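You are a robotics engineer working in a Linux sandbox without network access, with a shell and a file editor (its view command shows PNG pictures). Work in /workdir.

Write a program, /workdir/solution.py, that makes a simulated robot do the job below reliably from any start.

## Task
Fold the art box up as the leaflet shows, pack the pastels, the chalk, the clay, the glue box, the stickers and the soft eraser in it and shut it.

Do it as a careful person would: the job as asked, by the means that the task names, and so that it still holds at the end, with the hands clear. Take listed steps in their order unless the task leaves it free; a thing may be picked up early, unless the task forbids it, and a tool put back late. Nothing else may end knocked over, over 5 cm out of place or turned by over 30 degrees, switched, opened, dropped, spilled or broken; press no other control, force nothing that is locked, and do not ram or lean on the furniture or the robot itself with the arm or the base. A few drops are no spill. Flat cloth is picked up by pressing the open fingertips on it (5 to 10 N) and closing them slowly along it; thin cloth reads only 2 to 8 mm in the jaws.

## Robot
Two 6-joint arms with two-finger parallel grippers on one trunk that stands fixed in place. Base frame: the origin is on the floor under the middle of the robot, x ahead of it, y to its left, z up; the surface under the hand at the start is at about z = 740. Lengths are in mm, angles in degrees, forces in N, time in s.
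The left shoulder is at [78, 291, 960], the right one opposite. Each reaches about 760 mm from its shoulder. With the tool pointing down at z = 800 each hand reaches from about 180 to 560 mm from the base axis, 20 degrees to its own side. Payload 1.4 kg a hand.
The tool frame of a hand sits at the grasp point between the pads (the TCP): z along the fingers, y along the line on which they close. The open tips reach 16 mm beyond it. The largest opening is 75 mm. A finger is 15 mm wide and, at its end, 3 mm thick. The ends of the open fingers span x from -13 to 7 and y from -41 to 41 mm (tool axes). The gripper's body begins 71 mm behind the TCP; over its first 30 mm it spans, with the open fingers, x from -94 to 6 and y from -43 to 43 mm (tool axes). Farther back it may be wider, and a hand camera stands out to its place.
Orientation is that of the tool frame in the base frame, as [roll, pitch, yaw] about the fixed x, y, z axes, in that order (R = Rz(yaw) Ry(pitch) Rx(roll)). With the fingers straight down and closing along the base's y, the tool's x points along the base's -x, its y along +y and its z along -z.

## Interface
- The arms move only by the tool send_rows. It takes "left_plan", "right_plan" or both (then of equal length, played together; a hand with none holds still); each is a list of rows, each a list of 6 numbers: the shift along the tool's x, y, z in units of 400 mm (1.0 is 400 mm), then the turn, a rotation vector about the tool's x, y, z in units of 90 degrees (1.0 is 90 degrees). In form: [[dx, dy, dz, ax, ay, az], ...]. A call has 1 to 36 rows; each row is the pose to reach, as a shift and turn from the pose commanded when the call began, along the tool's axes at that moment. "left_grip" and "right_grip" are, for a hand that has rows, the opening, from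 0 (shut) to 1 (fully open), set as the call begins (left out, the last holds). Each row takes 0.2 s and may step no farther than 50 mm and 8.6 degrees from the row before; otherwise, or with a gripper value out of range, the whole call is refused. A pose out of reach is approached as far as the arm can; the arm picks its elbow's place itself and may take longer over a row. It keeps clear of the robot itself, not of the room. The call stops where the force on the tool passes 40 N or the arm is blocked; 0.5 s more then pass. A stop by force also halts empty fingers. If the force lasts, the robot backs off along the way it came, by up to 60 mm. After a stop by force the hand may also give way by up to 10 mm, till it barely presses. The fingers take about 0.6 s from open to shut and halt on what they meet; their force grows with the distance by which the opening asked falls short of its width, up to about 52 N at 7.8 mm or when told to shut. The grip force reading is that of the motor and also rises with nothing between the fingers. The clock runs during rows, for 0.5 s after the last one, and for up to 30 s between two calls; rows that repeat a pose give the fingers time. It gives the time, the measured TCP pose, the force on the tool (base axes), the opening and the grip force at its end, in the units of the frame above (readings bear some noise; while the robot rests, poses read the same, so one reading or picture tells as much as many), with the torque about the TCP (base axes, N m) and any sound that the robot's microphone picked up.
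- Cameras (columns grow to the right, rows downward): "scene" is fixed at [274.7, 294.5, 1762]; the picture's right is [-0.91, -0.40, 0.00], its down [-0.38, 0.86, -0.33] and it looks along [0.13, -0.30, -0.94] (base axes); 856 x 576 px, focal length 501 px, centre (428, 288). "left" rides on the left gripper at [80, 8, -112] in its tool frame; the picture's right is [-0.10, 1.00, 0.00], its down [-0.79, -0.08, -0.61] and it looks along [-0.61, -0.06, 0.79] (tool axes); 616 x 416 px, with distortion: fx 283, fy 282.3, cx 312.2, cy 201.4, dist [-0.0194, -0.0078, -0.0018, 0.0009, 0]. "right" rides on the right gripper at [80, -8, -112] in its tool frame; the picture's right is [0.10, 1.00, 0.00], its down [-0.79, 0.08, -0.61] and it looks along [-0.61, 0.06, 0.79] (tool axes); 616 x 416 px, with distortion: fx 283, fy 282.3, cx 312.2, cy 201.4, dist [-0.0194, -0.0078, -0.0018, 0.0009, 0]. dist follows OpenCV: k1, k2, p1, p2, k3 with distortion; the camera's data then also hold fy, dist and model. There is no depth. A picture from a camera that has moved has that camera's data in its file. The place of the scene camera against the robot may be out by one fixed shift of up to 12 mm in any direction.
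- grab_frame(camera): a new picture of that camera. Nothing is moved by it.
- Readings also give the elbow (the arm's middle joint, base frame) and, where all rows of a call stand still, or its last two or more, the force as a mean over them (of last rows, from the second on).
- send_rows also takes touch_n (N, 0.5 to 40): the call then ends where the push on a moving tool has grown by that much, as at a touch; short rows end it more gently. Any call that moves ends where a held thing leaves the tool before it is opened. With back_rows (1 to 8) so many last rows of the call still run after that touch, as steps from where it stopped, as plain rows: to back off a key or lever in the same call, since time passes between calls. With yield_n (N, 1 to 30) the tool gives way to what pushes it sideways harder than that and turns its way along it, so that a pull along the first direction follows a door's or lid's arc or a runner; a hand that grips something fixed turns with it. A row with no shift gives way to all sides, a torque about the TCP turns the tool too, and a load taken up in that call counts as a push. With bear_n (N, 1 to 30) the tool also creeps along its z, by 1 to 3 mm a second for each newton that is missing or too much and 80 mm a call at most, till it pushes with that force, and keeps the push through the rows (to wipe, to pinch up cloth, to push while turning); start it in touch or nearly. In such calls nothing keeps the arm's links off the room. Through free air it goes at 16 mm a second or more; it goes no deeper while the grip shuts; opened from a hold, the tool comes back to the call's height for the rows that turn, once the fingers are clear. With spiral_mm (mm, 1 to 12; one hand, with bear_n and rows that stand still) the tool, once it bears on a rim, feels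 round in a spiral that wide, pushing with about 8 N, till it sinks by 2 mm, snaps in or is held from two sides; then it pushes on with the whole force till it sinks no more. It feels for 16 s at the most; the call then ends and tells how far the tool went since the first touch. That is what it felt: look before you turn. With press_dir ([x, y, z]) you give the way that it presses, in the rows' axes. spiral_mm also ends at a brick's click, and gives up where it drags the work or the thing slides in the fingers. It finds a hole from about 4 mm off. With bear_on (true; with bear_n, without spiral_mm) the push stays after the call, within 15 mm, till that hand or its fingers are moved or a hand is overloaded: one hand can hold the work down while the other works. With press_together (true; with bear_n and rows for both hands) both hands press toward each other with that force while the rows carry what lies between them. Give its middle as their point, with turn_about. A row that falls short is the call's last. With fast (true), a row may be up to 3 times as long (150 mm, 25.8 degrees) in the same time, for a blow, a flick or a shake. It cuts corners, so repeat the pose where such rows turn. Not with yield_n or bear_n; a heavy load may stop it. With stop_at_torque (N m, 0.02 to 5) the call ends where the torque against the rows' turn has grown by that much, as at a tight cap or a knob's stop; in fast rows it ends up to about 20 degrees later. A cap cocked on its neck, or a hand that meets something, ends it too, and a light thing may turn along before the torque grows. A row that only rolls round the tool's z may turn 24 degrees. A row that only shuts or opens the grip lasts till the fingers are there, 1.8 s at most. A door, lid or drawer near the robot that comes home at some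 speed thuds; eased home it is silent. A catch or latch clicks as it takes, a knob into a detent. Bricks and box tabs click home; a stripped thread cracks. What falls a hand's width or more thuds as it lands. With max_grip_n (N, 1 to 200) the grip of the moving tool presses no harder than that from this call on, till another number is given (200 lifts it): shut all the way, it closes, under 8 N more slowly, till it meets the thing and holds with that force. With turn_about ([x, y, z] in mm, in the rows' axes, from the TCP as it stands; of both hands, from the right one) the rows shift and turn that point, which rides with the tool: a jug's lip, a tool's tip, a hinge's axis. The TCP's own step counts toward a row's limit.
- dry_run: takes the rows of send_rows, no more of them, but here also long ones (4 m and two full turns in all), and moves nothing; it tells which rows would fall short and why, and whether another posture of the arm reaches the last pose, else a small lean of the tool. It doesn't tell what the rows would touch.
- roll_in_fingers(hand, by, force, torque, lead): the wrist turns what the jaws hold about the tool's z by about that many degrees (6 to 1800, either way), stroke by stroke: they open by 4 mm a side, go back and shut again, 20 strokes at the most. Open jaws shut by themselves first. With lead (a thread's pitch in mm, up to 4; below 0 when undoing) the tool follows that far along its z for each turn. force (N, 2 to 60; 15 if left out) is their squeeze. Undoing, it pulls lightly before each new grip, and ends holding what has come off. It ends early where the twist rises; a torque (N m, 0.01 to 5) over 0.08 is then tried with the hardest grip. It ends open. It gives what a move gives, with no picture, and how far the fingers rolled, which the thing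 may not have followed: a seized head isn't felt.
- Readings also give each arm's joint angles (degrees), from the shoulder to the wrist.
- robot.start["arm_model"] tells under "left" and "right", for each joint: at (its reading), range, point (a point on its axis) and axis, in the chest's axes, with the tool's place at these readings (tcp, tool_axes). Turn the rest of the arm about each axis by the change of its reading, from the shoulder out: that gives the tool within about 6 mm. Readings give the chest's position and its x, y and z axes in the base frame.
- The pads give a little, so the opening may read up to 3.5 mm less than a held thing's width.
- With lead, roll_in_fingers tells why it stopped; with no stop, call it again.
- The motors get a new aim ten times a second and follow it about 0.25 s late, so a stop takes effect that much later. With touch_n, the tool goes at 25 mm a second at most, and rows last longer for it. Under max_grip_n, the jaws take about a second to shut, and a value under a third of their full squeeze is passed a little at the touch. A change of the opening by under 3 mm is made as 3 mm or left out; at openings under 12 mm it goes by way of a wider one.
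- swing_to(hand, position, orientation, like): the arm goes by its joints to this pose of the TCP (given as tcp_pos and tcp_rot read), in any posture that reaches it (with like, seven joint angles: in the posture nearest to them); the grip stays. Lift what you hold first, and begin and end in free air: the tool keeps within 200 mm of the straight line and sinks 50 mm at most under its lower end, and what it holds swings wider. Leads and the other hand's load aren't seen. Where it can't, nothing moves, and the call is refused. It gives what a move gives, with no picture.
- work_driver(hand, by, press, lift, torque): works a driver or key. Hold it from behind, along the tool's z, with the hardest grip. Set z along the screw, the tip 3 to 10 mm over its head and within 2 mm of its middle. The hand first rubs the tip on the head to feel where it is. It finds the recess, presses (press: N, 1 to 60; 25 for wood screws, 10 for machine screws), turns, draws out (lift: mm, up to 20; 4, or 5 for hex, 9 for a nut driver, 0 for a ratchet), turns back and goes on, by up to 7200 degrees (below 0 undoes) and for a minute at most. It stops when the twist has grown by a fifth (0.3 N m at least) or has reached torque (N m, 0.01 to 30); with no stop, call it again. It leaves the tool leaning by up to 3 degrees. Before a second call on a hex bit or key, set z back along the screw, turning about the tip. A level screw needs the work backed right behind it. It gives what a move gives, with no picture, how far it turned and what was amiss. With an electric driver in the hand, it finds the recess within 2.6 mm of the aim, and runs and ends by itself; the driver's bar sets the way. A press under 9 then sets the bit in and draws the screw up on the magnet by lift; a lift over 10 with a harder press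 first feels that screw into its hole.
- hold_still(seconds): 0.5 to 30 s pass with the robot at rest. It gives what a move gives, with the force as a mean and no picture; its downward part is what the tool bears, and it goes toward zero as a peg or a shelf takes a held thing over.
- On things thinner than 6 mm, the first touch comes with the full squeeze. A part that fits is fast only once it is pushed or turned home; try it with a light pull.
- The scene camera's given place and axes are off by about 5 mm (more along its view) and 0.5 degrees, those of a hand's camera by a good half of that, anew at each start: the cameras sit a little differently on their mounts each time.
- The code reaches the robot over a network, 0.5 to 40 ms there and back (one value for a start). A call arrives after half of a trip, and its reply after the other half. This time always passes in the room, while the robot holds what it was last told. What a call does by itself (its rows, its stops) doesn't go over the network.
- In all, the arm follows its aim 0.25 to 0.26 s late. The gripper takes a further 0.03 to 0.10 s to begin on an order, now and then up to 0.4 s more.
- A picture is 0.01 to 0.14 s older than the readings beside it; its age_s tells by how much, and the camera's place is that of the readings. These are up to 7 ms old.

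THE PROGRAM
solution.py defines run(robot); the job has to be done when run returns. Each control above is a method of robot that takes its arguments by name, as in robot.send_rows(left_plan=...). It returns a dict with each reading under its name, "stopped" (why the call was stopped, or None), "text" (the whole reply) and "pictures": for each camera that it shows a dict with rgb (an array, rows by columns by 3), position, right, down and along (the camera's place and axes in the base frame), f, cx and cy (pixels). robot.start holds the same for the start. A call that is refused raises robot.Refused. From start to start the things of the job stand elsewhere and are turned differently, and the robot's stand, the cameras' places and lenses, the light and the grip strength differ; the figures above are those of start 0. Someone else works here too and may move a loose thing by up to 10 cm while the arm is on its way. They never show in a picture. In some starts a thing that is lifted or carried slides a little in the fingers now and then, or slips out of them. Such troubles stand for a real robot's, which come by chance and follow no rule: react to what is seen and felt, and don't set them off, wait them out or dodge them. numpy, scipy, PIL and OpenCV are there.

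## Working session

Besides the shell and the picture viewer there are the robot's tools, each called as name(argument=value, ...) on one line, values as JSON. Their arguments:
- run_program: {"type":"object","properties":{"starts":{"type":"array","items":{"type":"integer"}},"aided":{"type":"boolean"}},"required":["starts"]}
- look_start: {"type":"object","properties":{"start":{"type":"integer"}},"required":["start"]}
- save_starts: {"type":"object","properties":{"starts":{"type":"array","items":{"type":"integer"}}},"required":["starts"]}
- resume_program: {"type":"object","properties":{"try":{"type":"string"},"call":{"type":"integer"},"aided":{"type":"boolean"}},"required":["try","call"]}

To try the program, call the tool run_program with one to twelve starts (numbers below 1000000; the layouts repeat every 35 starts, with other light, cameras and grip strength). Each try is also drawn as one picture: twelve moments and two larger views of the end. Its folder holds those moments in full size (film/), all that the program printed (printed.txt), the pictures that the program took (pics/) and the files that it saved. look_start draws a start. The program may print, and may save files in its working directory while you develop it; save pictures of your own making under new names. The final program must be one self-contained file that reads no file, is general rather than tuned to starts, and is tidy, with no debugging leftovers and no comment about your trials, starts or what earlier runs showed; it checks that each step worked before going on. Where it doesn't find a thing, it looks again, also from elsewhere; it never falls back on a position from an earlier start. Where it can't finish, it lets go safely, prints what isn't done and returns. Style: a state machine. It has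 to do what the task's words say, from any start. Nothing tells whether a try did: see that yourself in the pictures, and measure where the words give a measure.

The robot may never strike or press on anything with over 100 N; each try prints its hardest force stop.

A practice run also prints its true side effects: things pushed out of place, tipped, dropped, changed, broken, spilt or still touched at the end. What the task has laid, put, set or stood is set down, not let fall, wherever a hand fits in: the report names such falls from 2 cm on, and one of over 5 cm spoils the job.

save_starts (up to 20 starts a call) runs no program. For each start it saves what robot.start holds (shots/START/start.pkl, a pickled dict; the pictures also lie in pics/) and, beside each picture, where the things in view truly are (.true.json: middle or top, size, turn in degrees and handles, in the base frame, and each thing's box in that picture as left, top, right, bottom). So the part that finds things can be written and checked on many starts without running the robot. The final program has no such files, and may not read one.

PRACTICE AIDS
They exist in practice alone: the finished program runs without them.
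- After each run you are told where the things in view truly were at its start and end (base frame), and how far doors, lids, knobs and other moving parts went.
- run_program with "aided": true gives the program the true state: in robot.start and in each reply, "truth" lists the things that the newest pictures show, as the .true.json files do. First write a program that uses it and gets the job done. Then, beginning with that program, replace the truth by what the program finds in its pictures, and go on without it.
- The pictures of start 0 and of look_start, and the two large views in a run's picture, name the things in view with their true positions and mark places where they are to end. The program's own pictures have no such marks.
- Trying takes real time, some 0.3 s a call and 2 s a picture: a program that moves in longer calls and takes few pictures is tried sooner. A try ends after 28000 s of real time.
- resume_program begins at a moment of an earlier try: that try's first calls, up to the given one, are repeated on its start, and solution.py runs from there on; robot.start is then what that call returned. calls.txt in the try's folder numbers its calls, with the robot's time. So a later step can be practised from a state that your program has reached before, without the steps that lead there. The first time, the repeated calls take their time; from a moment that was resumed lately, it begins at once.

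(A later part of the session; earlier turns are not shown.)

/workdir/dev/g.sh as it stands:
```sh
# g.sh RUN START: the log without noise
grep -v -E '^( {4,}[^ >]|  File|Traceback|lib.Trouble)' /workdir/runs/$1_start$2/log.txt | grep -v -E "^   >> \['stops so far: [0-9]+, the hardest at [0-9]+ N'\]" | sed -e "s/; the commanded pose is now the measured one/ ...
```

```bash
cd /workdir; cat src/f_body.py
```

```text
# ---------------------------------------------------------------- moving the arms

class Trouble(Exception):
    """A step cannot be done as things stand."""


class NoWay(Trouble):
    """An arm cannot get where it should; it has run into nothing."""


class Step(namedtuple('Step', 'pose force point', defaults=((0, 0, 0), TIP))):
    """A pose of the tool, and the force with which a point of the tool is to push there."""

    def moved(self, T):
        return Step(T @ self.pose, T[:3, :3] @ np.asarray(self.force, float), self.point)


def steps(path, T=np.eye(4)):
    """A pose, a step or a list of them as a list of steps, moved by T."""
    path = path if isinstance(path, list) else [path]
    return [(step if isinstance(step, Step) else Step(step)).moved(T) for step in path]


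class Arm:
    """An arm's readings, and its kinematics both as read (plain) and as calibrated (kin)."""
    adrift = True  # whether the commanded pose is known only roughly
    holding = False  # whether the jaws are shut on something
    load = None  # the thing that it carries

    def __init__(self, side, mirror=1):
        self.side, self.mirror = side, mirror
        self.plain, self.kin = Kinematics(side), Kinematics(side, 0 * ARM_DOUBT)
        self.name = side if mirror == 1 else {'left': 'right', 'right': 'left'}[side]
        self.camera = Camera(self.name, self)
        self.command = self.goal = None

    def read(self, reply):
        self.q = np.array(reply[self.name + '_joint angles'], float)[JOINTS]
        turn = Rotation.from_euler('xyz', reply[self.name + '_tcp_rot'], degrees=True).as_matrix()
        self.reported = self.reflect(pose(reply[self.name + '_tcp_pos'], turn))
        self.force = np.multiply(reply[self.name + '_wrist_force'], [1, self.mirror, 1])
        self.opening = reply[self.name + '_grip_width']
        if self.command is None:
            self.command = self.goal = self.reported

    def reflect(self, T):
        """Turns a pose as the robot has it into the one that the program has, or back."""
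        return T * np.outer([1, self.mirror, 1, 1], [1, self.mirror, 1, 1])

    @property
    def pose(self):
        """Where the tool really is."""
        return self.kin.forward(self.q) @ inv(self.plain.forward(self.q)) @ self.reported

    def solve(self, poses):
        return self.kin.inverse(poses)

    def trunk_room(self, q):
        centres, radii = self.kin.balls(q, self.opening)
        return clear_of_trunk(centres[..., :-1, :], radii[:-1]).min(-1)

    def posture(self, T):
        """The joint angles for a pose that the arm is about to go to."""
        q, slack = self.solve(T)
        if slack < -2 or self.trunk_room(q) < min(self.trunk_room(self.q) - 1, 0):
            raise NoWay(f'a pose is out of reach of the {self.name} arm')
        return q

    def pushing(self, q, force, point=TIP):
        """The joint angles to command: beyond the wanted ones by as much as the soft joints give under a force."""
        T, points, axes = self.kin.chain(q)
        levers = (T[..., :3, :3] @ np.asarray(point, float) + T[..., :3, 3])[..., None, :] - points
        torques = np.cross(axes, levers / 1000) @ np.asarray(force, float)
        return q + np.degrees(torques / STIFFNESS) + torques * FLEX

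    def command_for(self, step):
        return self.plain.forward(self.pushing(self.posture(step.pose), step.force, step.point))


class Body:
    """Both arms, and what they have to keep clear of.

    With mirror = -1 the program sees the robot and the room with left and right swapped.
    """

    def __init__(self, robot):
        self.robot, self.reply = robot, robot.start
        self.reset(1)

    def reset(self, mirror):
        self.left, self.right, self.scene = Arm('left', mirror), Arm('right', mirror), Camera('scene')
        self.mirror, self.box, self.blocks, self.heard = mirror, None, {}, ''
        self.note(self.reply)

    def note(self, reply):
        self.reply = {name: value for name, value in reply.items() if name != 'pictures'}
        for arm in (self.left, self.right):
            arm.read(reply)
        self.heard += ' '.join(line for line in reply.get('text', '').split('\n') if line.startswith('heard'))
        return reply

    def other(self, arm):
        return self.right if arm is self.left else self.left

    def see(self, camera):
        balls = [arm.kin.balls(arm.q, arm.opening) for arm in (self.left, self.right)]
        picture = self.robot.grab_frame(camera=camera.name)['pictures'][camera.name]
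        return View(camera, picture if self.mirror == 1 else reflected(picture), [np.concatenate(part) for part in zip(*balls)])

    def anchor(self, arm, command=None):
        """Commands a pose outright, so that rows count from a known one. The pose must be in free air."""
        command = arm.command if command is None else command
        T = arm.reflect(command)
        turn = Rotation.from_matrix(T[:3, :3]).as_euler('xyz', degrees=True)
        self.note(self.robot.swing_to(hand=arm.name, position=T[:3, 3].tolist(), orientation=turn.tolist()))
        arm.command, arm.adrift = command, False

    def room(self, arm, q, opening, box=None, other=None, touching=(), skip=()):
        """The least room round the arm in each posture.

        The fingers may meet the panels in touching, and with the floor the table; what is in skip does not count at all.
        """
        centres, radii = arm.kin.balls(q, opening)
        hand = slice(FINGER_BALLS, len(radii) - 12)
        own = np.linalg.norm(centres[..., hand, None, :] - centres[..., None, -3:, :], axis=-1) - radii[hand, None] - radii[-3:] - 5
        centres, radii = centres[..., :-1, :], radii[:-1]
        if arm.load is not None:
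            T = arm.kin.forward(q) @ arm.load.pose
            length, width, height = arm.load.size
            spots = np.array([(x * (length - height) / 2, y * (width - height) / 2, 0)
                              for x in (-1, -0.33, 0.33, 1) for y in (-1, 1)])
            held = spots @ np.swapaxes(T[..., :3, :3], -1, -2) + T[..., None, :3, 3]
            centres, radii = np.concatenate([centres, held], -2), np.r_[radii, np.full(len(spots), height * 0.6)]
        room = clear_of_trunk(centres, radii + 12)
        if 'partner' not in skip:
            partner = self.other(arm)
            others, other_radii = partner.kin.balls(partner.q if other is None else other, partner.opening)
            squares = (centres ** 2).sum(-1)[..., None] + (others ** 2).sum(-1) - 2 * centres @ others.T
            room = np.minimum(room, (np.sqrt(np.maximum(squares, 0)) - 1.25 * other_radii).min(-1) - 1.25 * radii - 4)
        for name, block in self.blocks.items():
            if name not in skip:
                room = np.minimum(room, block.room(centres, radii))
        if (box or self.box) is not None:
            room = np.minimum(room, (box or self.box).room(centres, radii, skip, touching))
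        height = (centres[..., 2] - radii - TABLE)[..., FINGER_BALLS * ('floor' in touching):]
        return np.min([room.min(-1), height.min(-1), own.min((-1, -2))], 0)

    def margin(self, arm, poses, opening, box=None, other=None, touching=PANELS, skip=()):
        """For each pose the least of the joints' slack and the room round the arm; below 0 it will not do."""
        q, margin = arm.solve(np.asarray(poses))
        reached = margin > 0
        if reached.any():
            room = self.room(arm, q[reached], np.broadcast_to(opening, margin.shape)[reached], box, other, touching, skip)
            margin[reached] = np.minimum(margin[reached], room)
        return margin

    def route(self, arm, goal, opening, skip=0):
        """Postures that lead to the goal through free air, and by how much they keep clear; skip rules out the likeliest."""
        first, last = arm.plain.inverse(arm.command)[0], arm.posture(goal)
        levers = np.array([8, 8, 6, 4, 3.5, 2.5])  # about how many mm the hand moves for a degree of each joint
        ends = self.room(arm, np.array([first, last]), opening)
        random, count = np.random.default_rng(skip), 160
        spread = np.linspace(0.2, 1, count)[:, None]

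        def raised(q, level):
            moves = random.uniform([0, 0, -60], [130, 80, 130], (count, 3)) * spread ** 0.5
            moves[:5] = np.outer(level, [1, 0, 0])
            T = arm.kin.forward(q)
            inward = unit((arm.kin.base - T[:3, 3]) * [1, 1, 0])
            lifted, slack = arm.solve(np.array([up(pose(max(pull, 0) * inward) @ T @ pose([0, 0, -back]), height) for height, back, pull in moves]))
            return np.where(slack[:, None] > 0, lifted, q)

        starts, stops = raised(first, np.arange(5) * 40), raised(last, np.arange(5) * 40)
        middles = (starts + stops) / 2
        middles[5:] += (spread * random.normal([-4, -5, 0, 0, 0, 0], [18, 14, 18, 20, 20, 20], (count, 6)))[5:]
        routes = np.stack(np.broadcast_arrays(first, starts, np.clip(middles, *(LIMITS + [3, -3]).T), stops, last), 1)
        costs = np.linalg.norm(np.diff(routes, axis=1) * levers, axis=-1).sum(1)
        if arm.load is not None:  # what slips out is to fall a short way, and onto the table
            points = arm.kin.forward(routes)[..., :3, 3]
            costs += 4 * points[..., 2].max(1) + 4 * np.maximum(70 - self.blocks['table'].depth(points), 0).max(1)
        best = None
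        for stops in routes[np.argsort(costs)[skip:]]:
            way = np.vstack([np.linspace(a, b, int(np.linalg.norm((a - b) * levers) / 25) + 2)[1:]
                             for a, b in zip(stops, stops[1:]) if np.abs(a - b).max() > 0.01] or [last])
            wanted = np.minimum(ends[0] + 0.1 * np.linalg.norm((way - first) * levers, axis=1),
                                ends[1] + 0.1 * np.linalg.norm((way - last) * levers, axis=1))
            spare = (self.room(arm, way, opening) - np.minimum(wanted - 3, 20)).min()
            if best is None or spare > best[1]:
                best = way, spare
            if spare >= 0:
                break
        return best

    def travel(self, arm, goal, opening=None):
        """Goes to a pose through free air."""
        for skip in (0, 10, 30):
            way, spare = self.route(arm, goal, max(arm.opening, opening or 0), skip)
            if spare < -22:
                raise NoWay(f'there is no free way for the {arm.name} arm')
            arm.goal, commands = goal, list(arm.plain.forward(way[(len(way) - 1) % 2::2]))
            try:
                self.play({arm: commands}, {} if opening is None else {arm: opening}, 49 if arm.load is None else 26, 8.4)
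            except NoWay:
                continue
            if arm.adrift or (gap(arm.command, arm.reported) > [20, 8]).any():
                self.anchor(arm)
            return
        raise NoWay(f'the {arm.name} arm does not get where it should')

    def go(self, paths, openings=(), **options):
        """Moves one arm or both along straight lines through their steps."""
        paths = {arm: steps(path) for arm, path in paths.items()}
        commands = {arm: [arm.command_for(step) for step in path] for arm, path in paths.items()}
        for arm, path in paths.items():
            arm.goal = path[-1].pose
        self.play(commands, dict(openings), **options)

    def grip(self, arm, opening, wait=3, **options):
        self.play({arm: [arm.command]}, {arm: opening}, wait=wait, **options)

    def play(self, commands, openings, stride=25, turn=8, wait=0, **options):
        """Sends the commanded poses as rows; wait rows more repeat the last."""
        rows = {arm: [arm.command] for arm in commands}
        for k in range(max(map(len, commands.values()))):
            legs = {arm: (rows[arm][-1], path[min(k, len(path) - 1)]) for arm, path in commands.items()}
            count = max(1, math.ceil(max((gap(*leg) / [stride, turn]).max() for leg in legs.values())))
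            for arm, leg in legs.items():
                rows[arm] += [blend(*leg, (i + 1) / count) for i in range(count)]
        rows = {arm: path[1:] + path[-1:] * wait for arm, path in rows.items()}
        while any(rows.values()):
            call, done = dict(options), 36
            for arm, path in rows.items():
                shifts = [arm.reflect(inv(arm.command) @ row) for row in path[:done]]
                call[arm.name + '_plan'] = [np.r_[T[:3, 3] / 400, logr(T[:3, :3]) / (np.pi / 2)].tolist() for T in shifts]
                if arm in openings:
                    call[arm.name + '_grip'] = float(np.clip(openings[arm] / OPEN, 0, 1))
                arm.holding = openings.get(arm, 0) == 0 and (arm.holding or openings.get(arm) == 0) and arm.opening > 0.7
            reply = self.note(self.robot.send_rows(**call))
            stop = reply['stopped'] or ''
            short = re.search(r'out of reach.*\(row (\d+):.*short by ([\d.]+) mm and ([\d.]+)', reply['text'])
            for arm, path in rows.items():
                if stop:
                    arm.command = arm.reported
                elif short:
                    before, row = ([arm.command] + path)[:int(short[1]) + 1][-2:]
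                    arm.command = blend(row, before, min((np.float32(short.groups()[1:]) / (gap(before, row) + 1)).max(), 1))
                else:
                    arm.command = path[:done][-1]
                arm.adrift |= bool(stop or short)
            if 'left the tool' in stop and not any(arm.holding and arm.name in stop for arm in rows):
                done = int(re.search(r'row (\d+)', stop + ' row 1')[1])  # the fingers only lost touch with something
                return self.play({arm: path[min(done, len(path) - 1):] for arm, path in rows.items()}, openings, stride, turn, **options)
            if stop or short:
                raise Trouble(f'an arm was {stop}') if stop else NoWay('a move fell short')
            rows = {arm: path[done:] for arm, path in rows.items()}
```

```bash
cd /workdir; ls runs/078_start2215 | head -40; ls runs/078_start2215/film; sh dev/g.sh 078 2221 170 | grep -n "PRINT\|==" | head -60
```

```text
calls.txt
film
film.png
k2_None_1935.50.pkl
k2_back_ears_437.80.pkl
k2_back_ears_457.20.pkl
k2_back_ears_480.30.pkl
k2_carry_blank_242.80.pkl
k2_drag_blank_122.60.pkl
k2_drag_blank_152.70.pkl
k2_drag_blank_177.40.pkl
k2_drag_blank_202.20.pkl
k2_fold_flap_665.10.pkl
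k2_fold_wings_511.70.pkl
k2_fold_wings_542.60.pkl
k2_fold_wings_591.90.pkl
k2_fold_wings_620.70.pkl
k2_fold_wings_665.10.pkl
k2_front_ears_315.80.pkl
k2_front_ears_341.40.pkl
k2_front_ears_359.10.pkl
k2_front_ears_389.80.pkl
k2_hook_side_206.50.pkl
k2_lock_front_423.90.pkl
k2_pack_1013.40.pkl
k2_pack_1068.60.pkl
k2_pack_1122.70.pkl
k2_pack_1175.70.pkl
k2_pack_1229.70.pkl
k2_pack_1284.60.pkl
k2_pack_1337.90.pkl
k2_pack_1391.00.pkl
k2_pack_1444.00.pkl
k2_pack_1495.50.pkl
k2_pack_1548.20.pkl
k2_pack_1604.20.pkl
k2_pack_1660.90.pkl
k2_pack_1715.60.pkl
k2_pack_1768.30.pkl
k2_pack_1821.20.pkl
00_0s.png
01_490s.png
02_794s.png
03_1157s.png
04_1285s.png
05_1444s.png
06_1548s.png
07_1604s.png
08_1696s.png
09_1801s.png
10_1873s.png
11_1936s.png
4:== plan_work at call 48, 75 s, cpu 25.1
14:== drag_blank at call 64, 114 s, cpu 7.0
23:== drag_blank at call 80, 144 s, cpu 1.0
32:== drag_blank at call 98, 170 s, cpu 1.1
42:== drag_blank at call 117, 196 s, cpu 0.9
44:== hook_side at call 122, 200 s, cpu 0.2
49:== carry_blank at call 138, 236 s, cpu 0.1
53:== raise_sides at call 147, 253 s, cpu 0.4
57:== raise_sides at call 159, 291 s, cpu 0.4
60:== raise_sides at call 167, 310 s, cpu 0.4
61:== front_ears at call 167, 310 s, cpu 0.0
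67:== front_ears at call 180, 335 s, cpu 0.5
73:== front_ears at call 192, 353 s, cpu 0.5
94:== front_ears at call 225, 428 s, cpu 2.7
95:== raise_front at call 225, 428 s, cpu 0.0
98:== roll_front at call 235, 448 s, cpu 0.4
100:== lock_front at call 244, 462 s, cpu 0.1
104:== back_ears at call 251, 476 s, cpu 0.1
112:== back_ears at call 261, 495 s, cpu 0.6
120:== back_ears at call 275, 518 s, cpu 0.9
121:== raise_lid at call 275, 518 s, cpu 0.0
129:== fold_wings at call 296, 548 s, cpu 1.5
136:== fold_wings at call 313, 576 s, cpu 7.2
143:== fold_wings at call 331, 626 s, cpu 20.5
150:== fold_wings at call 348, 658 s, cpu 7.1
157:== fold_wings at call 366, 700 s, cpu 12.0
158:== fold_flap at call 366, 700 s, cpu 0.0
165:== set_box at call 383, 728 s, cpu 4.4
168:== pack at call 388, 734 s, cpu 1.3
226:PRINT pack: the pastels does not come into the hand
227:== recover at call 461, 805 s, cpu 2.2
229:== pack at call 466, 812 s, cpu 0.3
287:PRINT pack: the pastels does not come into the hand
288:== recover at call 536, 879 s, cpu 2.3
290:== pack at call 541, 886 s, cpu 0.3
342:== pack at call 609, 963 s, cpu 2.6
354:== pack at call 634, 997 s, cpu 1.8
365:== pack at call 653, 1028 s, cpu 1.0
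375:== pack at call 673, 1056 s, cpu 1.0
385:== pack at call 695, 1085 s, cpu 1.4
395:== pack at call 714, 1111 s, cpu 1.0
397:== lower_lid at call 714, 1111 s, cpu 0.3
401:== tuck_flap at call 729, 1140 s, cpu 0.5
405:== press_lid at call 734, 1146 s, cpu 0.3
408:== check_lid at call 741, 1162 s, cpu 0.0
411:PRINT The box is folded up, packed and shut.
412:== None at call 747, 1169 s, cpu 0.6
```

```bash
cd /workdir; sh dev/g.sh 078 2221 190 | sed -n 165,345p | cut -c1-150
```

```text
== set_box at call 383, 728 s, cpu 4.4
plan 12 (array([420., -80.]), 10)
SNAP 34 back 0.88 [420. -83.] 10 err [-0.4 -0.3 -0.1] tilt 0 top=84/80 inner=93/101 back=23
== pack at call 388, 734 s, cpu 1.3
SNAP 35 look 0.87 [420. -84.] 10 err [-0.7 -0.9 -0.2] tilt 0 near=92/89 top=84/79 inner=93/100
  found pastels [371.3 308.3 748.5] err [ 1.9 -2.7  0.5] 0 (92, 54, 17) tilt 0 views 2
  pick pastels left [2.8 0.1]
  OFF left [19.   0.4] call 402 [ -1.2  26.9 121.5  26.1  81.  -41.8] [ -1.3  30.  122.3  22.5  80.7 -42. ]
  OFF left [18.9  0.8] call 403 [ -1.   26.8 121.6  25.8  81.4 -41.5] [ -1.3  29.7 122.8  22.2  80.7 -42. ]
  at pastels: l tip [ 19.8 394.9  22.4] err [ 3.6  0.  18.9] [ 0.5 -0.6  0.3] F [-3.8 -2.4 15.8] w 74.8
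  OFF left [19.   0.8] call 404 [ -1.   26.8 121.6  25.8  81.4 -41.5] [ -1.3  29.7 122.8  22.2  80.7 -42. ]
  lifted: l tip [ 17.8 395.3  40.4] err [-0.1  0.5 -3.1] [0.7 0.  0.2] F [ 0.1 -0.1 -0.3] w 75.0
  found pastels [371.5 309.4 748.5] err [ 2.1 -1.6  0.5] 0 (92, 54, 17) tilt 0 views 2
  pick pastels left [1.1 0.1]
  OFF left [18.7  0.8] call 410 [ -1.5  27.  121.3  26.   81.5 -41.9] [ -1.5  30.  122.3  22.5  80.7 -42.1]
  OFF left [18.8  1.6] call 411 [ -1.1  26.9 121.7  25.4  82.1 -41.5] [ -1.1  29.7 122.9  22.2  80.8 -41.7]
  at pastels: l tip [ 20.9 397.6  21.6] err [ 5.1  3.6 18.2] [ 1.2 -0.9  0.5] F [-3.4 -0.7 15.6] w 74.8
  OFF left [18.8  1.6] call 412 [ -1.1  26.9 121.7  25.4  82.1 -41.5] [ -1.1  29.7 122.9  22.2  80.8 -41.7]
  lifted: l tip [ 17.4 397.1  40.8] err [-0.8  1.2 -2.7] [0.8 0.1 0.2] F [-0.   0.4 -0.1] w 75.0
  found pastels [372.1 310.1 748.5] err [ 2.7 -0.9  0.5] 1 (92, 54, 17) tilt 0 views 2
  pick pastels left [0.9 0.6]
  OFF left [18.7  0.9] call 418 [ -1.5  27.2 121.1  26.   81.6 -41.3] [ -1.6  30.1 122.1  22.5  80.8 -41.6]
  OFF left [19.1  1.3] call 419 [ -1.4  27.  121.4  25.5  82.  -41.1] [ -1.3  29.7 122.8  22.1  80.8 -41.3]
  at pastels: l tip [ 21.9 398.1  21.9] err [ 5.6  2.8 18.4] [ 1.  -0.8  0.4] F [-3.  -0.7 12.1] w 74.8
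  OFF left [19.   1.3] call 420 [ -1.3  27.  121.4  25.5  82.  -41.1] [ -1.3  29.7 122.8  22.1  80.8 -41.3]
  lifted: l tip [ 17.7 397.5  41.3] err [-1.3  1.1 -2.2] [0.7 0.2 0. ] F [-0.1  0.  -1.5] w 75.0
  found pastels [371.3 310.  748.5] err [ 1.9 -1.   0.5] 1 (92, 54, 17) tilt 0 views 2
  pick pastels left [0.8 0.2]
  OFF left [18.5  0.9] call 426 [ -1.4  27.1 121.2  26.   81.5 -41.3] [ -1.6  30.  122.3  22.4  80.8 -41.8]
  OFF left [18.9  1.4] call 427 [ -1.3  27.  121.7  25.3  81.9 -41.1] [ -1.4  29.6 123.   22.1  80.8 -41.6]
  at pastels: l tip [ 21.3 398.   21.7] err [ 5.8  2.5 18.3] [ 0.9 -0.9  0.7] F [-4.8 -0.1 16.1] w 74.8
  OFF left [18.6  1.4] call 428 [ -1.3  26.9 121.7  25.3  81.9 -41.1] [ -1.4  29.6 123.   22.1  80.8 -41.6]
  lifted: l tip [ 17.4 397.9  40.2] err [-0.8  1.5 -3.3] [0.8 0.  0.2] F [ 0.2 -0.   0.1] w 75.0
  found pastels [371.3 310.2 748.5] err [ 2.  -0.8  0.5] 0 (92, 54, 17) tilt 0 views 2
  pick pastels left [0.2 0.3]
  OFF left [18.1  0.8] call 434 [ -1.6  27.1 121.4  25.9  81.3 -41.7] [ -1.6  30.  122.3  22.5  80.7 -42.1]
  OFF left [18.1  1.2] call 435 [ -1.4  26.9 121.8  25.4  81.7 -41.5] [ -1.3  29.8 122.7  22.3  80.8 -41.8]
  at pastels: l tip [ 20.4 397.5  21.4] err [ 3.8  2.4 17.9] [ 0.8 -0.7  0.6] F [-3.3  0.2 15.7] w 74.8
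  OFF left [18.   1.2] call 436 [ -1.5  26.9 121.8  25.4  81.7 -41.5] [ -1.3  29.8 122.7  22.3  80.8 -41.8]
  lifted: l tip [ 17.4 398.3  41.4] err [-0.8  1.7 -2.1] [0.6 0.1 0.3] F [-0.6  0.1 -0.4] w 75.0
  found pastels [372.  310.  748.5] err [ 2.6 -1.   0.5] 1 (92, 54, 17) tilt 0 views 2
  pick pastels left [0.7 0.4]
  OFF left [18.3  0.8] call 442 [ -1.6  27.2 121.2  26.   81.3 -41.3] [ -1.6  30.1 122.1  22.5  80.8 -41.7]
  OFF left [18.5  1. ] call 443 [ -1.4  27.1 121.3  25.7  81.6 -41.1] [ -1.4  29.8 122.7  22.2  80.8 -41.5]
  at pastels: l tip [ 21.5 397.3  21.6] err [ 4.7  1.9 18.1] [ 0.6 -0.6  0.6] F [-2.8 -0.9 14.4] w 74.8
  OFF left [18.5  1.1] call 444 [ -1.4  27.1 121.3  25.7  81.7 -41.1] [ -1.4  29.8 122.7  22.2  80.8 -41.5]
  lifted: l tip [ 18.6 398.   40.4] err [-0.3  1.7 -3.1] [0.7 0.2 0.4] F [-0.5 -0.5 -0.8] w 75.0
  found pastels [371.6 308.6 748.5] err [ 2.2 -2.4  0.5] 0 (92, 54, 17) tilt 0 views 2
  pick pastels left [1.5 0.9]
  OFF left [18.9  0.5] call 450 [ -1.3  27.2 121.   26.3  81.1 -42.2] [ -1.3  30.  122.2  22.5  80.7 -42.3]
  OFF left [19.4  1. ] call 451 [ -1.   26.9 121.5  25.6  81.4 -42. ] [ -1.2  29.6 123.   22.2  80.7 -42.2]
  at pastels: l tip [ 21.4 394.4  22.2] err [ 6.1 -0.3 18.8] [ 0.5 -0.9  0.2] F [-1.5  0.2 13.3] w 74.8
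  OFF left [19.1  1. ] call 452 [ -1.1  27.  121.5  25.5  81.4 -42. ] [ -1.2  29.6 123.   22.2  80.7 -42.2]
  lifted: l tip [ 17.7 396.5  41. ] err [-0.5  1.6 -2.5] [0.7 0.2 0.2] F [ 0.4 -0.7  0.3] w 75.0
  found pastels [371.7 310.4 748.5] err [ 2.3 -0.7  0.5] 1 (92, 54, 17) tilt 0 views 2
  pick pastels left [1.8 1. ]
  OFF left [18.3  0.4] call 458 [ -1.7  27.  121.4  25.9  80.8 -41.8] [ -1.6  30.  122.2  22.4  80.8 -41.6]
  OFF left [18.1  0.9] call 459 [ -1.5  26.9 121.8  25.3  81.3 -41.3] [ -1.6  29.7 122.7  22.2  80.8 -41.6]
  at pastels: l tip [ 20.7 396.9  21.5] err [ 4.   0.1 18. ] [ 0.3 -0.8  0.2] F [-3.9 -0.4 16.8] w 74.6
  OFF left [18.1  0.9] call 460 [ -1.5  26.9 121.8  25.2  81.4 -41.4] [ -1.6  29.7 122.7  22.2  80.8 -41.6]
  lifted: l tip [ 18.2 397.8  41.1] err [-0.4  1.1 -2.4] [0.5 0.1 0.1] F [-0.2  0.3 -1.1] w 75.0
PRINT pack: the pastels does not come into the hand
== recover at call 461, 805 s, cpu 2.2
SNAP 36 look 0.85 [420. -84.] 10 err [-0.1 -1.4 -0.2] tilt 0 top=84/79 inner=92/100 nw=95/92
== pack at call 466, 812 s, cpu 0.3
SNAP 37 look 0.85 [420. -84.] 10 err [ 0.4 -1.4 -0.2] tilt 0 top=84/79 inner=92/100 nw=96/92
  found pastels [371.3 309.9 748.5] err [ 1.9 -1.1  0.5] 0 (92, 54, 17) tilt 0 views 2
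  pick pastels left [0.6 0.5]
  OFF left [18.5  0.5] call 477 [ -1.8  27.2 121.   26.2  80.8 -41.9] [ -1.6  30.  122.3  22.5  80.7 -42.1]
  OFF left [18.9  1. ] call 478 [ -1.2  26.9 121.7  25.3  81.4 -41.6] [ -1.3  29.6 123.1  22.1  80.8 -41.8]
  at pastels: l tip [ 19.8 396.7  21.5] err [ 5.7  0.9 18.4] [ 0.5 -0.9  0.3] F [-1.4 -1.2  9.7] w 74.8
  OFF left [18.8  1. ] call 479 [ -1.3  26.9 121.7  25.3  81.4 -41.6] [ -1.3  29.6 123.1  22.1  80.8 -41.8]
  lifted: l tip [ 16.2 399.   41.3] err [-0.8  2.1 -1.8] [0.5 0.3 0.1] F [-0.1 -0.5 -0.8] w 75.0
  found pastels [372.  309.8 748.5] err [ 2.6 -1.2  0.5] 1 (92, 54, 17) tilt 0 views 2
  pick pastels left [0.6 0.5]
  OFF left [18.1  0.6] call 485 [ -1.5  27.3 121.   26.1  81.4 -41.4] [ -1.5  30.1 122.2  22.5  80.8 -41.5]
  OFF left [18.4  1.2] call 486 [ -1.2  27.3 121.2  25.7  82.  -41. ] [ -1.3  29.7 122.8  22.1  80.8 -41.3]
  at pastels: l tip [ 20.4 398.   20.9] err [ 5.3  2.5 17.8] [ 1.  -0.7  0.4] F [-3.4 -0.7 14.6] w 74.8
  OFF left [18.4  1.2] call 487 [ -1.2  27.3 121.2  25.6  82.  -41. ] [ -1.3  29.7 122.8  22.1  80.8 -41.3]
  lifted: l tip [ 17.2 398.9  40.9] err [-0.4  2.1 -2.3] [0.8 0.3 0.2] F [ 0.3  0.3 -1.4] w 75.0
  found pastels [371.9 310.3 748.5] err [ 2.5 -0.7  0.5] 1 (92, 54, 17) tilt 0 views 2
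  pick pastels left [0.5 0. ]
  OFF left [18.2  0.4] call 493 [ -1.9  27.2 121.2  26.   80.8 -41.8] [ -1.6  30.1 122.2  22.5  80.8 -41.6]
  OFF left [18.3  1.1] call 494 [ -1.4  27.1 121.5  25.4  81.8 -41.2] [ -1.3  29.7 122.8  22.2  80.8 -41.3]
  at pastels: l tip [ 20.2 398.6  20.9] err [ 5.   2.7 17.7] [ 0.8 -0.7  0.5] F [-4.1  1.1 12.8] w 74.8
  OFF left [18.2  1.1] call 495 [ -1.4  27.1 121.5  25.4  81.8 -41.2] [ -1.3  29.7 122.8  22.2  80.8 -41.3]
  lifted: l tip [ 17.5 399.   39.5] err [ 0.   1.8 -3.7] [0.6 0.3 0.3] F [-1.1  0.1 -0.9] w 75.0
  found pastels [371.2 309.7 748.5] err [ 1.8 -1.3  0.5] 0 (92, 54, 17) tilt 0 views 2
  pick pastels left [0.8 0.7]
  OFF left [18.1  0.4] call 501 [ -1.5  27.3 121.   26.3  81.  -42.1] [ -1.5  30.  122.3  22.5  80.7 -42.3]
  OFF left [18.3  0.8] call 502 [ -1.4  27.1 121.5  25.6  81.3 -41.9] [ -1.4  29.5 123.1  22.1  80.7 -42.1]
  at pastels: l tip [ 19.8 397.1  20.8] err [ 5.7  0.6 17.7] [ 0.5 -0.6  0.3] F [-3.2 -0.4 17.3] w 74.8
  OFF left [18.4  0.8] call 503 [ -1.4  27.1 121.5  25.6  81.3 -41.9] [ -1.4  29.5 123.1  22.1  80.7 -42.1]
  lifted: l tip [ 15.8 397.5  40.7] err [-1.   0.7 -2.4] [0.5 0.1 0.1] F [-1.1  0.4 -0.5] w 75.0
  found pastels [371.7 310.1 748.5] err [ 2.3 -0.9  0.5] 1 (92, 54, 17) tilt 0 views 2
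  pick pastels left [0.6 0.5]
  OFF left [17.9  0.3] call 509 [ -1.7  27.3 121.   26.2  81.  -41.7] [ -1.6  30.  122.2  22.5  80.8 -41.8]
  OFF left [18.   1.1] call 510 [ -1.5  27.2 121.5  25.5  81.6 -41.3] [ -1.3  29.7 122.8  22.2  80.8 -41.6]
  at pastels: l tip [ 20.  398.4  20.7] err [ 4.6  2.5 17.6] [ 0.7 -0.7  0.5] F [-2.5 -1.4 15.4] w 74.8
  OFF left [18.1  1. ] call 511 [ -1.5  27.2 121.5  25.5  81.6 -41.3] [ -1.3  29.7 122.8  22.2  80.8 -41.6]
  lifted: l tip [ 17.2 398.9  39.7] err [-0.2  1.8 -3.5] [0.7 0.3 0.2] F [-0.5 -0.1 -0.6] w 75.0
  found pastels [371.3 309.6 748.5] err [ 1.9 -1.4  0.5] 0 (92, 54, 17) tilt 0 views 2
  pick pastels left [0.6 0.2]
  OFF left [17.8  0.9] call 517 [ -1.8  27.3 121.2  25.9  81.3 -41.6] [ -1.5  30.  122.3  22.5  80.7 -41.9]
  OFF left [18.   1.5] call 518 [ -1.2  27.1 121.7  25.1  82.  -41.1] [ -1.   29.5 123.1  22.   80.8 -41.5]
  at pastels: l tip [ 19.8 397.6  20.3] err [ 5.9  3.3 17.1] [ 1.  -0.9  0.7] F [-3.1  0.  12.7] w 74.8
  OFF left [18.1  1.5] call 519 [ -1.2  27.1 121.7  25.1  82.  -41.1] [ -1.   29.5 123.1  22.   80.8 -41.5]
  lifted: l tip [ 16.4 399.   41.2] err [-0.5  2.3 -2. ] [0.6 0.3 0.2] F [-1.4 -0.5 -0.7] w 75.0
  found pastels [371.9 310.3 748.5] err [ 2.5 -0.7  0.5] 1 (92, 54, 17) tilt 0 views 2
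  pick pastels left [0.9 0.4]
  OFF left [17.9  0.4] call 525 [ -1.7  27.3 121.1  26.   81.1 -41.5] [ -1.6  30.1 122.2  22.5  80.8 -41.7]
  OFF left [18.1  0.9] call 526 [ -1.5  27.2 121.5  25.4  81.5 -41.2] [ -1.5  29.7 122.8  22.2  80.8 -41.5]
  at pastels: l tip [ 20.3 398.2  20.8] err [ 5.   1.6 17.6] [ 0.5 -0.7  0.5] F [-2.9 -1.4 14.8] w 74.8
  OFF left [18.   0.9] call 527 [ -1.5  27.2 121.5  25.4  81.5 -41.2] [ -1.5  29.7 122.8  22.2  80.8 -41.5]
  lifted: l tip [ 16.4 399.1  39.9] err [-1.1  1.8 -3.3] [0.7 0.3 0.2] F [-0.2  0.4 -1.4] w 75.0
  found pastels [371.4 309.7 748.5] err [ 2.1 -1.3  0.5] 0 (92, 54, 17) tilt 0 views 2
  pick pastels left [0.7 0.8]
  OFF left [17.9  0.9] call 533 [ -1.6  27.4 121.   26.   81.4 -42. ] [ -1.5  30.  122.3  22.5  80.7 -42.3]
  OFF left [18.4  1.6] call 534 [ -1.3  27.2 121.6  25.2  82.  -41.5] [ -1.1  29.5 123.2  22.1  80.7 -41.9]
  at pastels: l tip [ 20.8 398.8  20.1] err [ 7.2  4.  17. ] [ 1.1 -1.   0.8] F [-3.6 -0.2 13.4] w 74.8
  OFF left [18.4  1.6] call 535 [ -1.3  27.2 121.6  25.2  82.  -41.5] [ -1.1  29.5 123.2  22.1  80.7 -41.9]
  lifted: l tip [ 17.  398.6  41.1] err [-0.   1.8 -2.1] [0.7 0.3 0.1] F [-0.1 -0.3 -1. ] w 75.0
PRINT pack: the pastels does not come into the hand
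== recover at call 536, 879 s, cpu 2.3
SNAP 38 look 0.85 [420. -84.] 10 err [-0.2 -1.3 -0.2] tilt 0 top=84/79 inner=92/100 nw=96/92
== pack at call 541, 886 s, cpu 0.3
SNAP 39 look 0.85 [420. -84.] 10 err [ 0.4 -1.3 -0.2] tilt 0 top=84/79 inner=92/100 nw=96/92
  found pastels [371.3 309.9 748.5] err [ 1.9 -1.1  0.5] 0 (92, 54, 17) tilt 0 views 2
  pick pastels left [0.3 0.3]
  OFF left [17.1  0.8] call 552 [ -1.4  27.2 121.5  25.5  81.1 -41.5] [ -1.6  30.  122.3  22.5  80.7 -42.1]
  OFF left [17.2  0.9] call 553 [ -1.3  27.1 121.8  25.   81.1 -41.5] [ -1.5  29.6 123.   22.2  80.7 -42. ]
  at pastels: l tip [ 19.6 396.1  19.7] err [ 4.9 -0.9 16.8] [ 0.2 -0.8  0.4] F [-5.6  0.3 14.3] w 74.8
  OFF left [17.3  1. ] call 554 [ -1.5  27.  121.9  25.   81.2 -41.5] [ -1.5  29.6 123.   22.2  80.7 -42. ]
  lifted: l tip [ 17.3 397.6  39.2] err [ 0.2  0.7 -3.8] [0.4 0.2 0.3] F [-0.5 -0.3  0.4] w 75.0
  found pastels [371.3 310.  748.5] err [ 1.9 -1.   0.5] 0 (92, 54, 17) tilt 0 views 2
  pick pastels left [0.1 0.4]
  OFF left [18.   0.4] call 560 [ -1.8  27.4 120.9  26.2  80.9 -42.5] [ -1.6  30.  122.3  22.5  80.7 -42.4]
  OFF left [18.3  1.3] call 561 [ -1.5  27.  121.9  24.8  81.4 -42.1] [ -1.3  29.5 123.2  22.1  80.7 -42.1]
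  at pastels: l tip [ 21.2 397.8  20. ] err [ 7.5  2.1 17.1] [ 0.6 -1.2  0.4] F [-3.5  0.1 13.8] w 74.8
  OFF left [18.3  1.3] call 562 [ -1.5  27.  121.9  24.8  81.4 -42.1] [ -1.3  29.5 123.2  22.1  80.7 -42.1]
  lifted: l tip [ 16.6 399.   40.2] err [-0.5  2.  -2.8] [0.6 0.2 0.1] F [ 0.7 -0.1 -0.5] w 75.0
  found pastels [372.  309.8 748.5] err [ 2.6 -1.2  0.5] 1 (92, 54, 17) tilt 0 views 2
  pick pastels left [0.7 0.7]
  OFF left [17.1  0.6] call 568 [ -1.6  27.3 121.3  25.6  81.  -41.5] [ -1.6  30.1 122.1  22.5  80.8 -41.7]
  OFF left [17.3  1. ] call 569 [ -1.5  27.2 121.6  25.1  81.3 -41.2] [ -1.4  29.7 122.8  22.2  80.8 -41.6]
  at pastels: l tip [ 20.6 397.1  19.8] err [ 5.1  0.7 16.8] [ 0.3 -0.8  0.4] F [-4.5 -0.5 15.7] w 74.8
  OFF left [17.3  1. ] call 570 [ -1.5  27.2 121.6  25.1  81.3 -41.2] [ -1.4  29.7 122.8  22.2  80.8 -41.6]
  lifted: l tip [ 17.2 398.4  40.2] err [-0.6  1.7 -2.7] [0.5 0.3 0.2] F [ 0.3 -0.7 -0.7] w 75.0
  found pastels [371.3 310.  748.5] err [ 2.  -1.   0.5] 0 (92, 54, 17) tilt 0 views 2
  pick pastels left [0.7 0.6]
  OFF left [17.   0.7] call 576 [ -1.6  27.2 121.5  25.4  80.9 -42. ] [ -1.6  30.  122.3  22.5  80.7 -42.3]
  OFF left [17.4  1. ] call 577 [ -1.5  27.1 121.8  25.   81.  -41.9] [ -1.5  29.6 123.   22.2  80.7 -42.3]
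  at pastels: l tip [ 20.3 397.   19.8] err [ 5.7 -0.3 16.9] [ 0.1 -1.   0.4] F [-3.3 -1.6 13.3] w 74.8
  OFF left [17.5  1. ] call 578 [ -1.5  27.1 121.8  25.   81.  -41.9] [ -1.5  29.6 123.   22.2  80.7 -42.3]
  lifted: l tip [ 16.1 396.7  40.8] err [-1.1 -0.3 -2.1] [0.3 0.2 0.2] F [ 0.6  0.3 -1.6] w 75.0
  found pastels [371.8 309.9 748.5] err [ 2.4 -1.1  0.5] 1 (92, 54, 17) tilt 0 views 2
  pick pastels left [0.4 0.7]
  OFF left [17.4  0.5] call 584 [ -1.7  27.4 121.1  25.8  80.9 -41.6] [ -1.6  30.1 122.2  22.5  80.8 -41.7]
  OFF left [17.7  1. ] call 585 [ -1.5  27.3 121.5  25.1  81.3 -41.3] [ -1.4  29.6 123.   22.1  80.8 -41.5]
  at pastels: l tip [ 21.  397.4  19.9] err [ 6.2  0.9 16.9] [ 0.3 -0.8  0.4] F [-3.1 -0.3 13.1] w 74.8
  OFF left [17.8  1. ] call 586 [ -1.5  27.3 121.5  25.1  81.3 -41.3] [ -1.4  29.6 123.   22.1  80.8 -41.5]
  lifted: l tip [ 16.6 399.2  40.5] err [-1.   2.3 -2.4] [0.5 0.3 0.3] F [-0.4 -0.5 -1.3] w 75.0
  found pastels [371.5 310.1 748.5] err [ 2.2 -0.9  0.5] 0 (92, 54, 17) tilt 0 views 2
  pick pastels left [0.3 0.3]
  OFF left [17.2  0.6] call 592 [ -1.6  27.6 120.9  25.9  81.2 -41.7] [ -1.6  30.  122.2  22.5  80.7 -42. ]
  OFF left [17.9  1.1] call 593 [ -1.5  27.3 121.6  25.   81.3 -41.5] [ -1.4  29.5 123.2  22.   80.8 -41.8]
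  at pastels: l tip [ 21.3 397.6  19.6] err [ 7.4  1.  16.7] [ 0.3 -1.   0.4] F [-2.5 -0.2 14. ] w 74.8
  OFF left [17.9  1.1] call 594 [ -1.5  27.3 121.6  25.   81.3 -41.5] [ -1.4  29.5 123.2  22.   80.8 -41.8]
  lifted: l tip [ 16.9 398.3  40.2] err [-0.5  1.3 -2.7] [0.6 0.3 0.3] F [ 0.2  0.6 -1.2] w 75.0
  found pastels [371.3 309.3 748.5] err [ 2.  -1.7  0.5] 0 (92, 54, 17) tilt 0 views 2
  pick pastels left [0.8 0.1]
  at pastels: l tip [ 17.2 397.3   2.3] err [ 2.1  2.  -0.6] [0.1 0.1 0.2] F [1.6 1.  1.1] w 74.9
  lifted: l tip [ 15.8 396.6  39.4] err [-1.3  0.3 -3.5] [0.2 0.6 0.1] F [ 0.6 -0.8 -1.6] w 53.4
CARRY depth 117 108 124 top 178
  put: l tip [-36.2  32.9   6.3] err [-0.6  2.7  0.5] [0.5 0.4 0. ] F [-0.7  0.3  3.7] w 53.4
  found pastels [380.5 -61.1 751.3] err [ 2.  -2.1  0.3] 0 (92, 54, 17) tilt 0 views 2
  put pastels [0.7 0.3]
== pack at call 609, 963 s, cpu 2.6
SNAP 40 look 0.86 [421. -84.] 10 err [0.8 0.  0.4] tilt 0 nw=96/92
  found chalk [430.1 379.3 750.5] err [2.  0.1 0.5] 0 (85, 36, 21) tilt 0 views 4
  pick chalk left [78.1  1.8]
```

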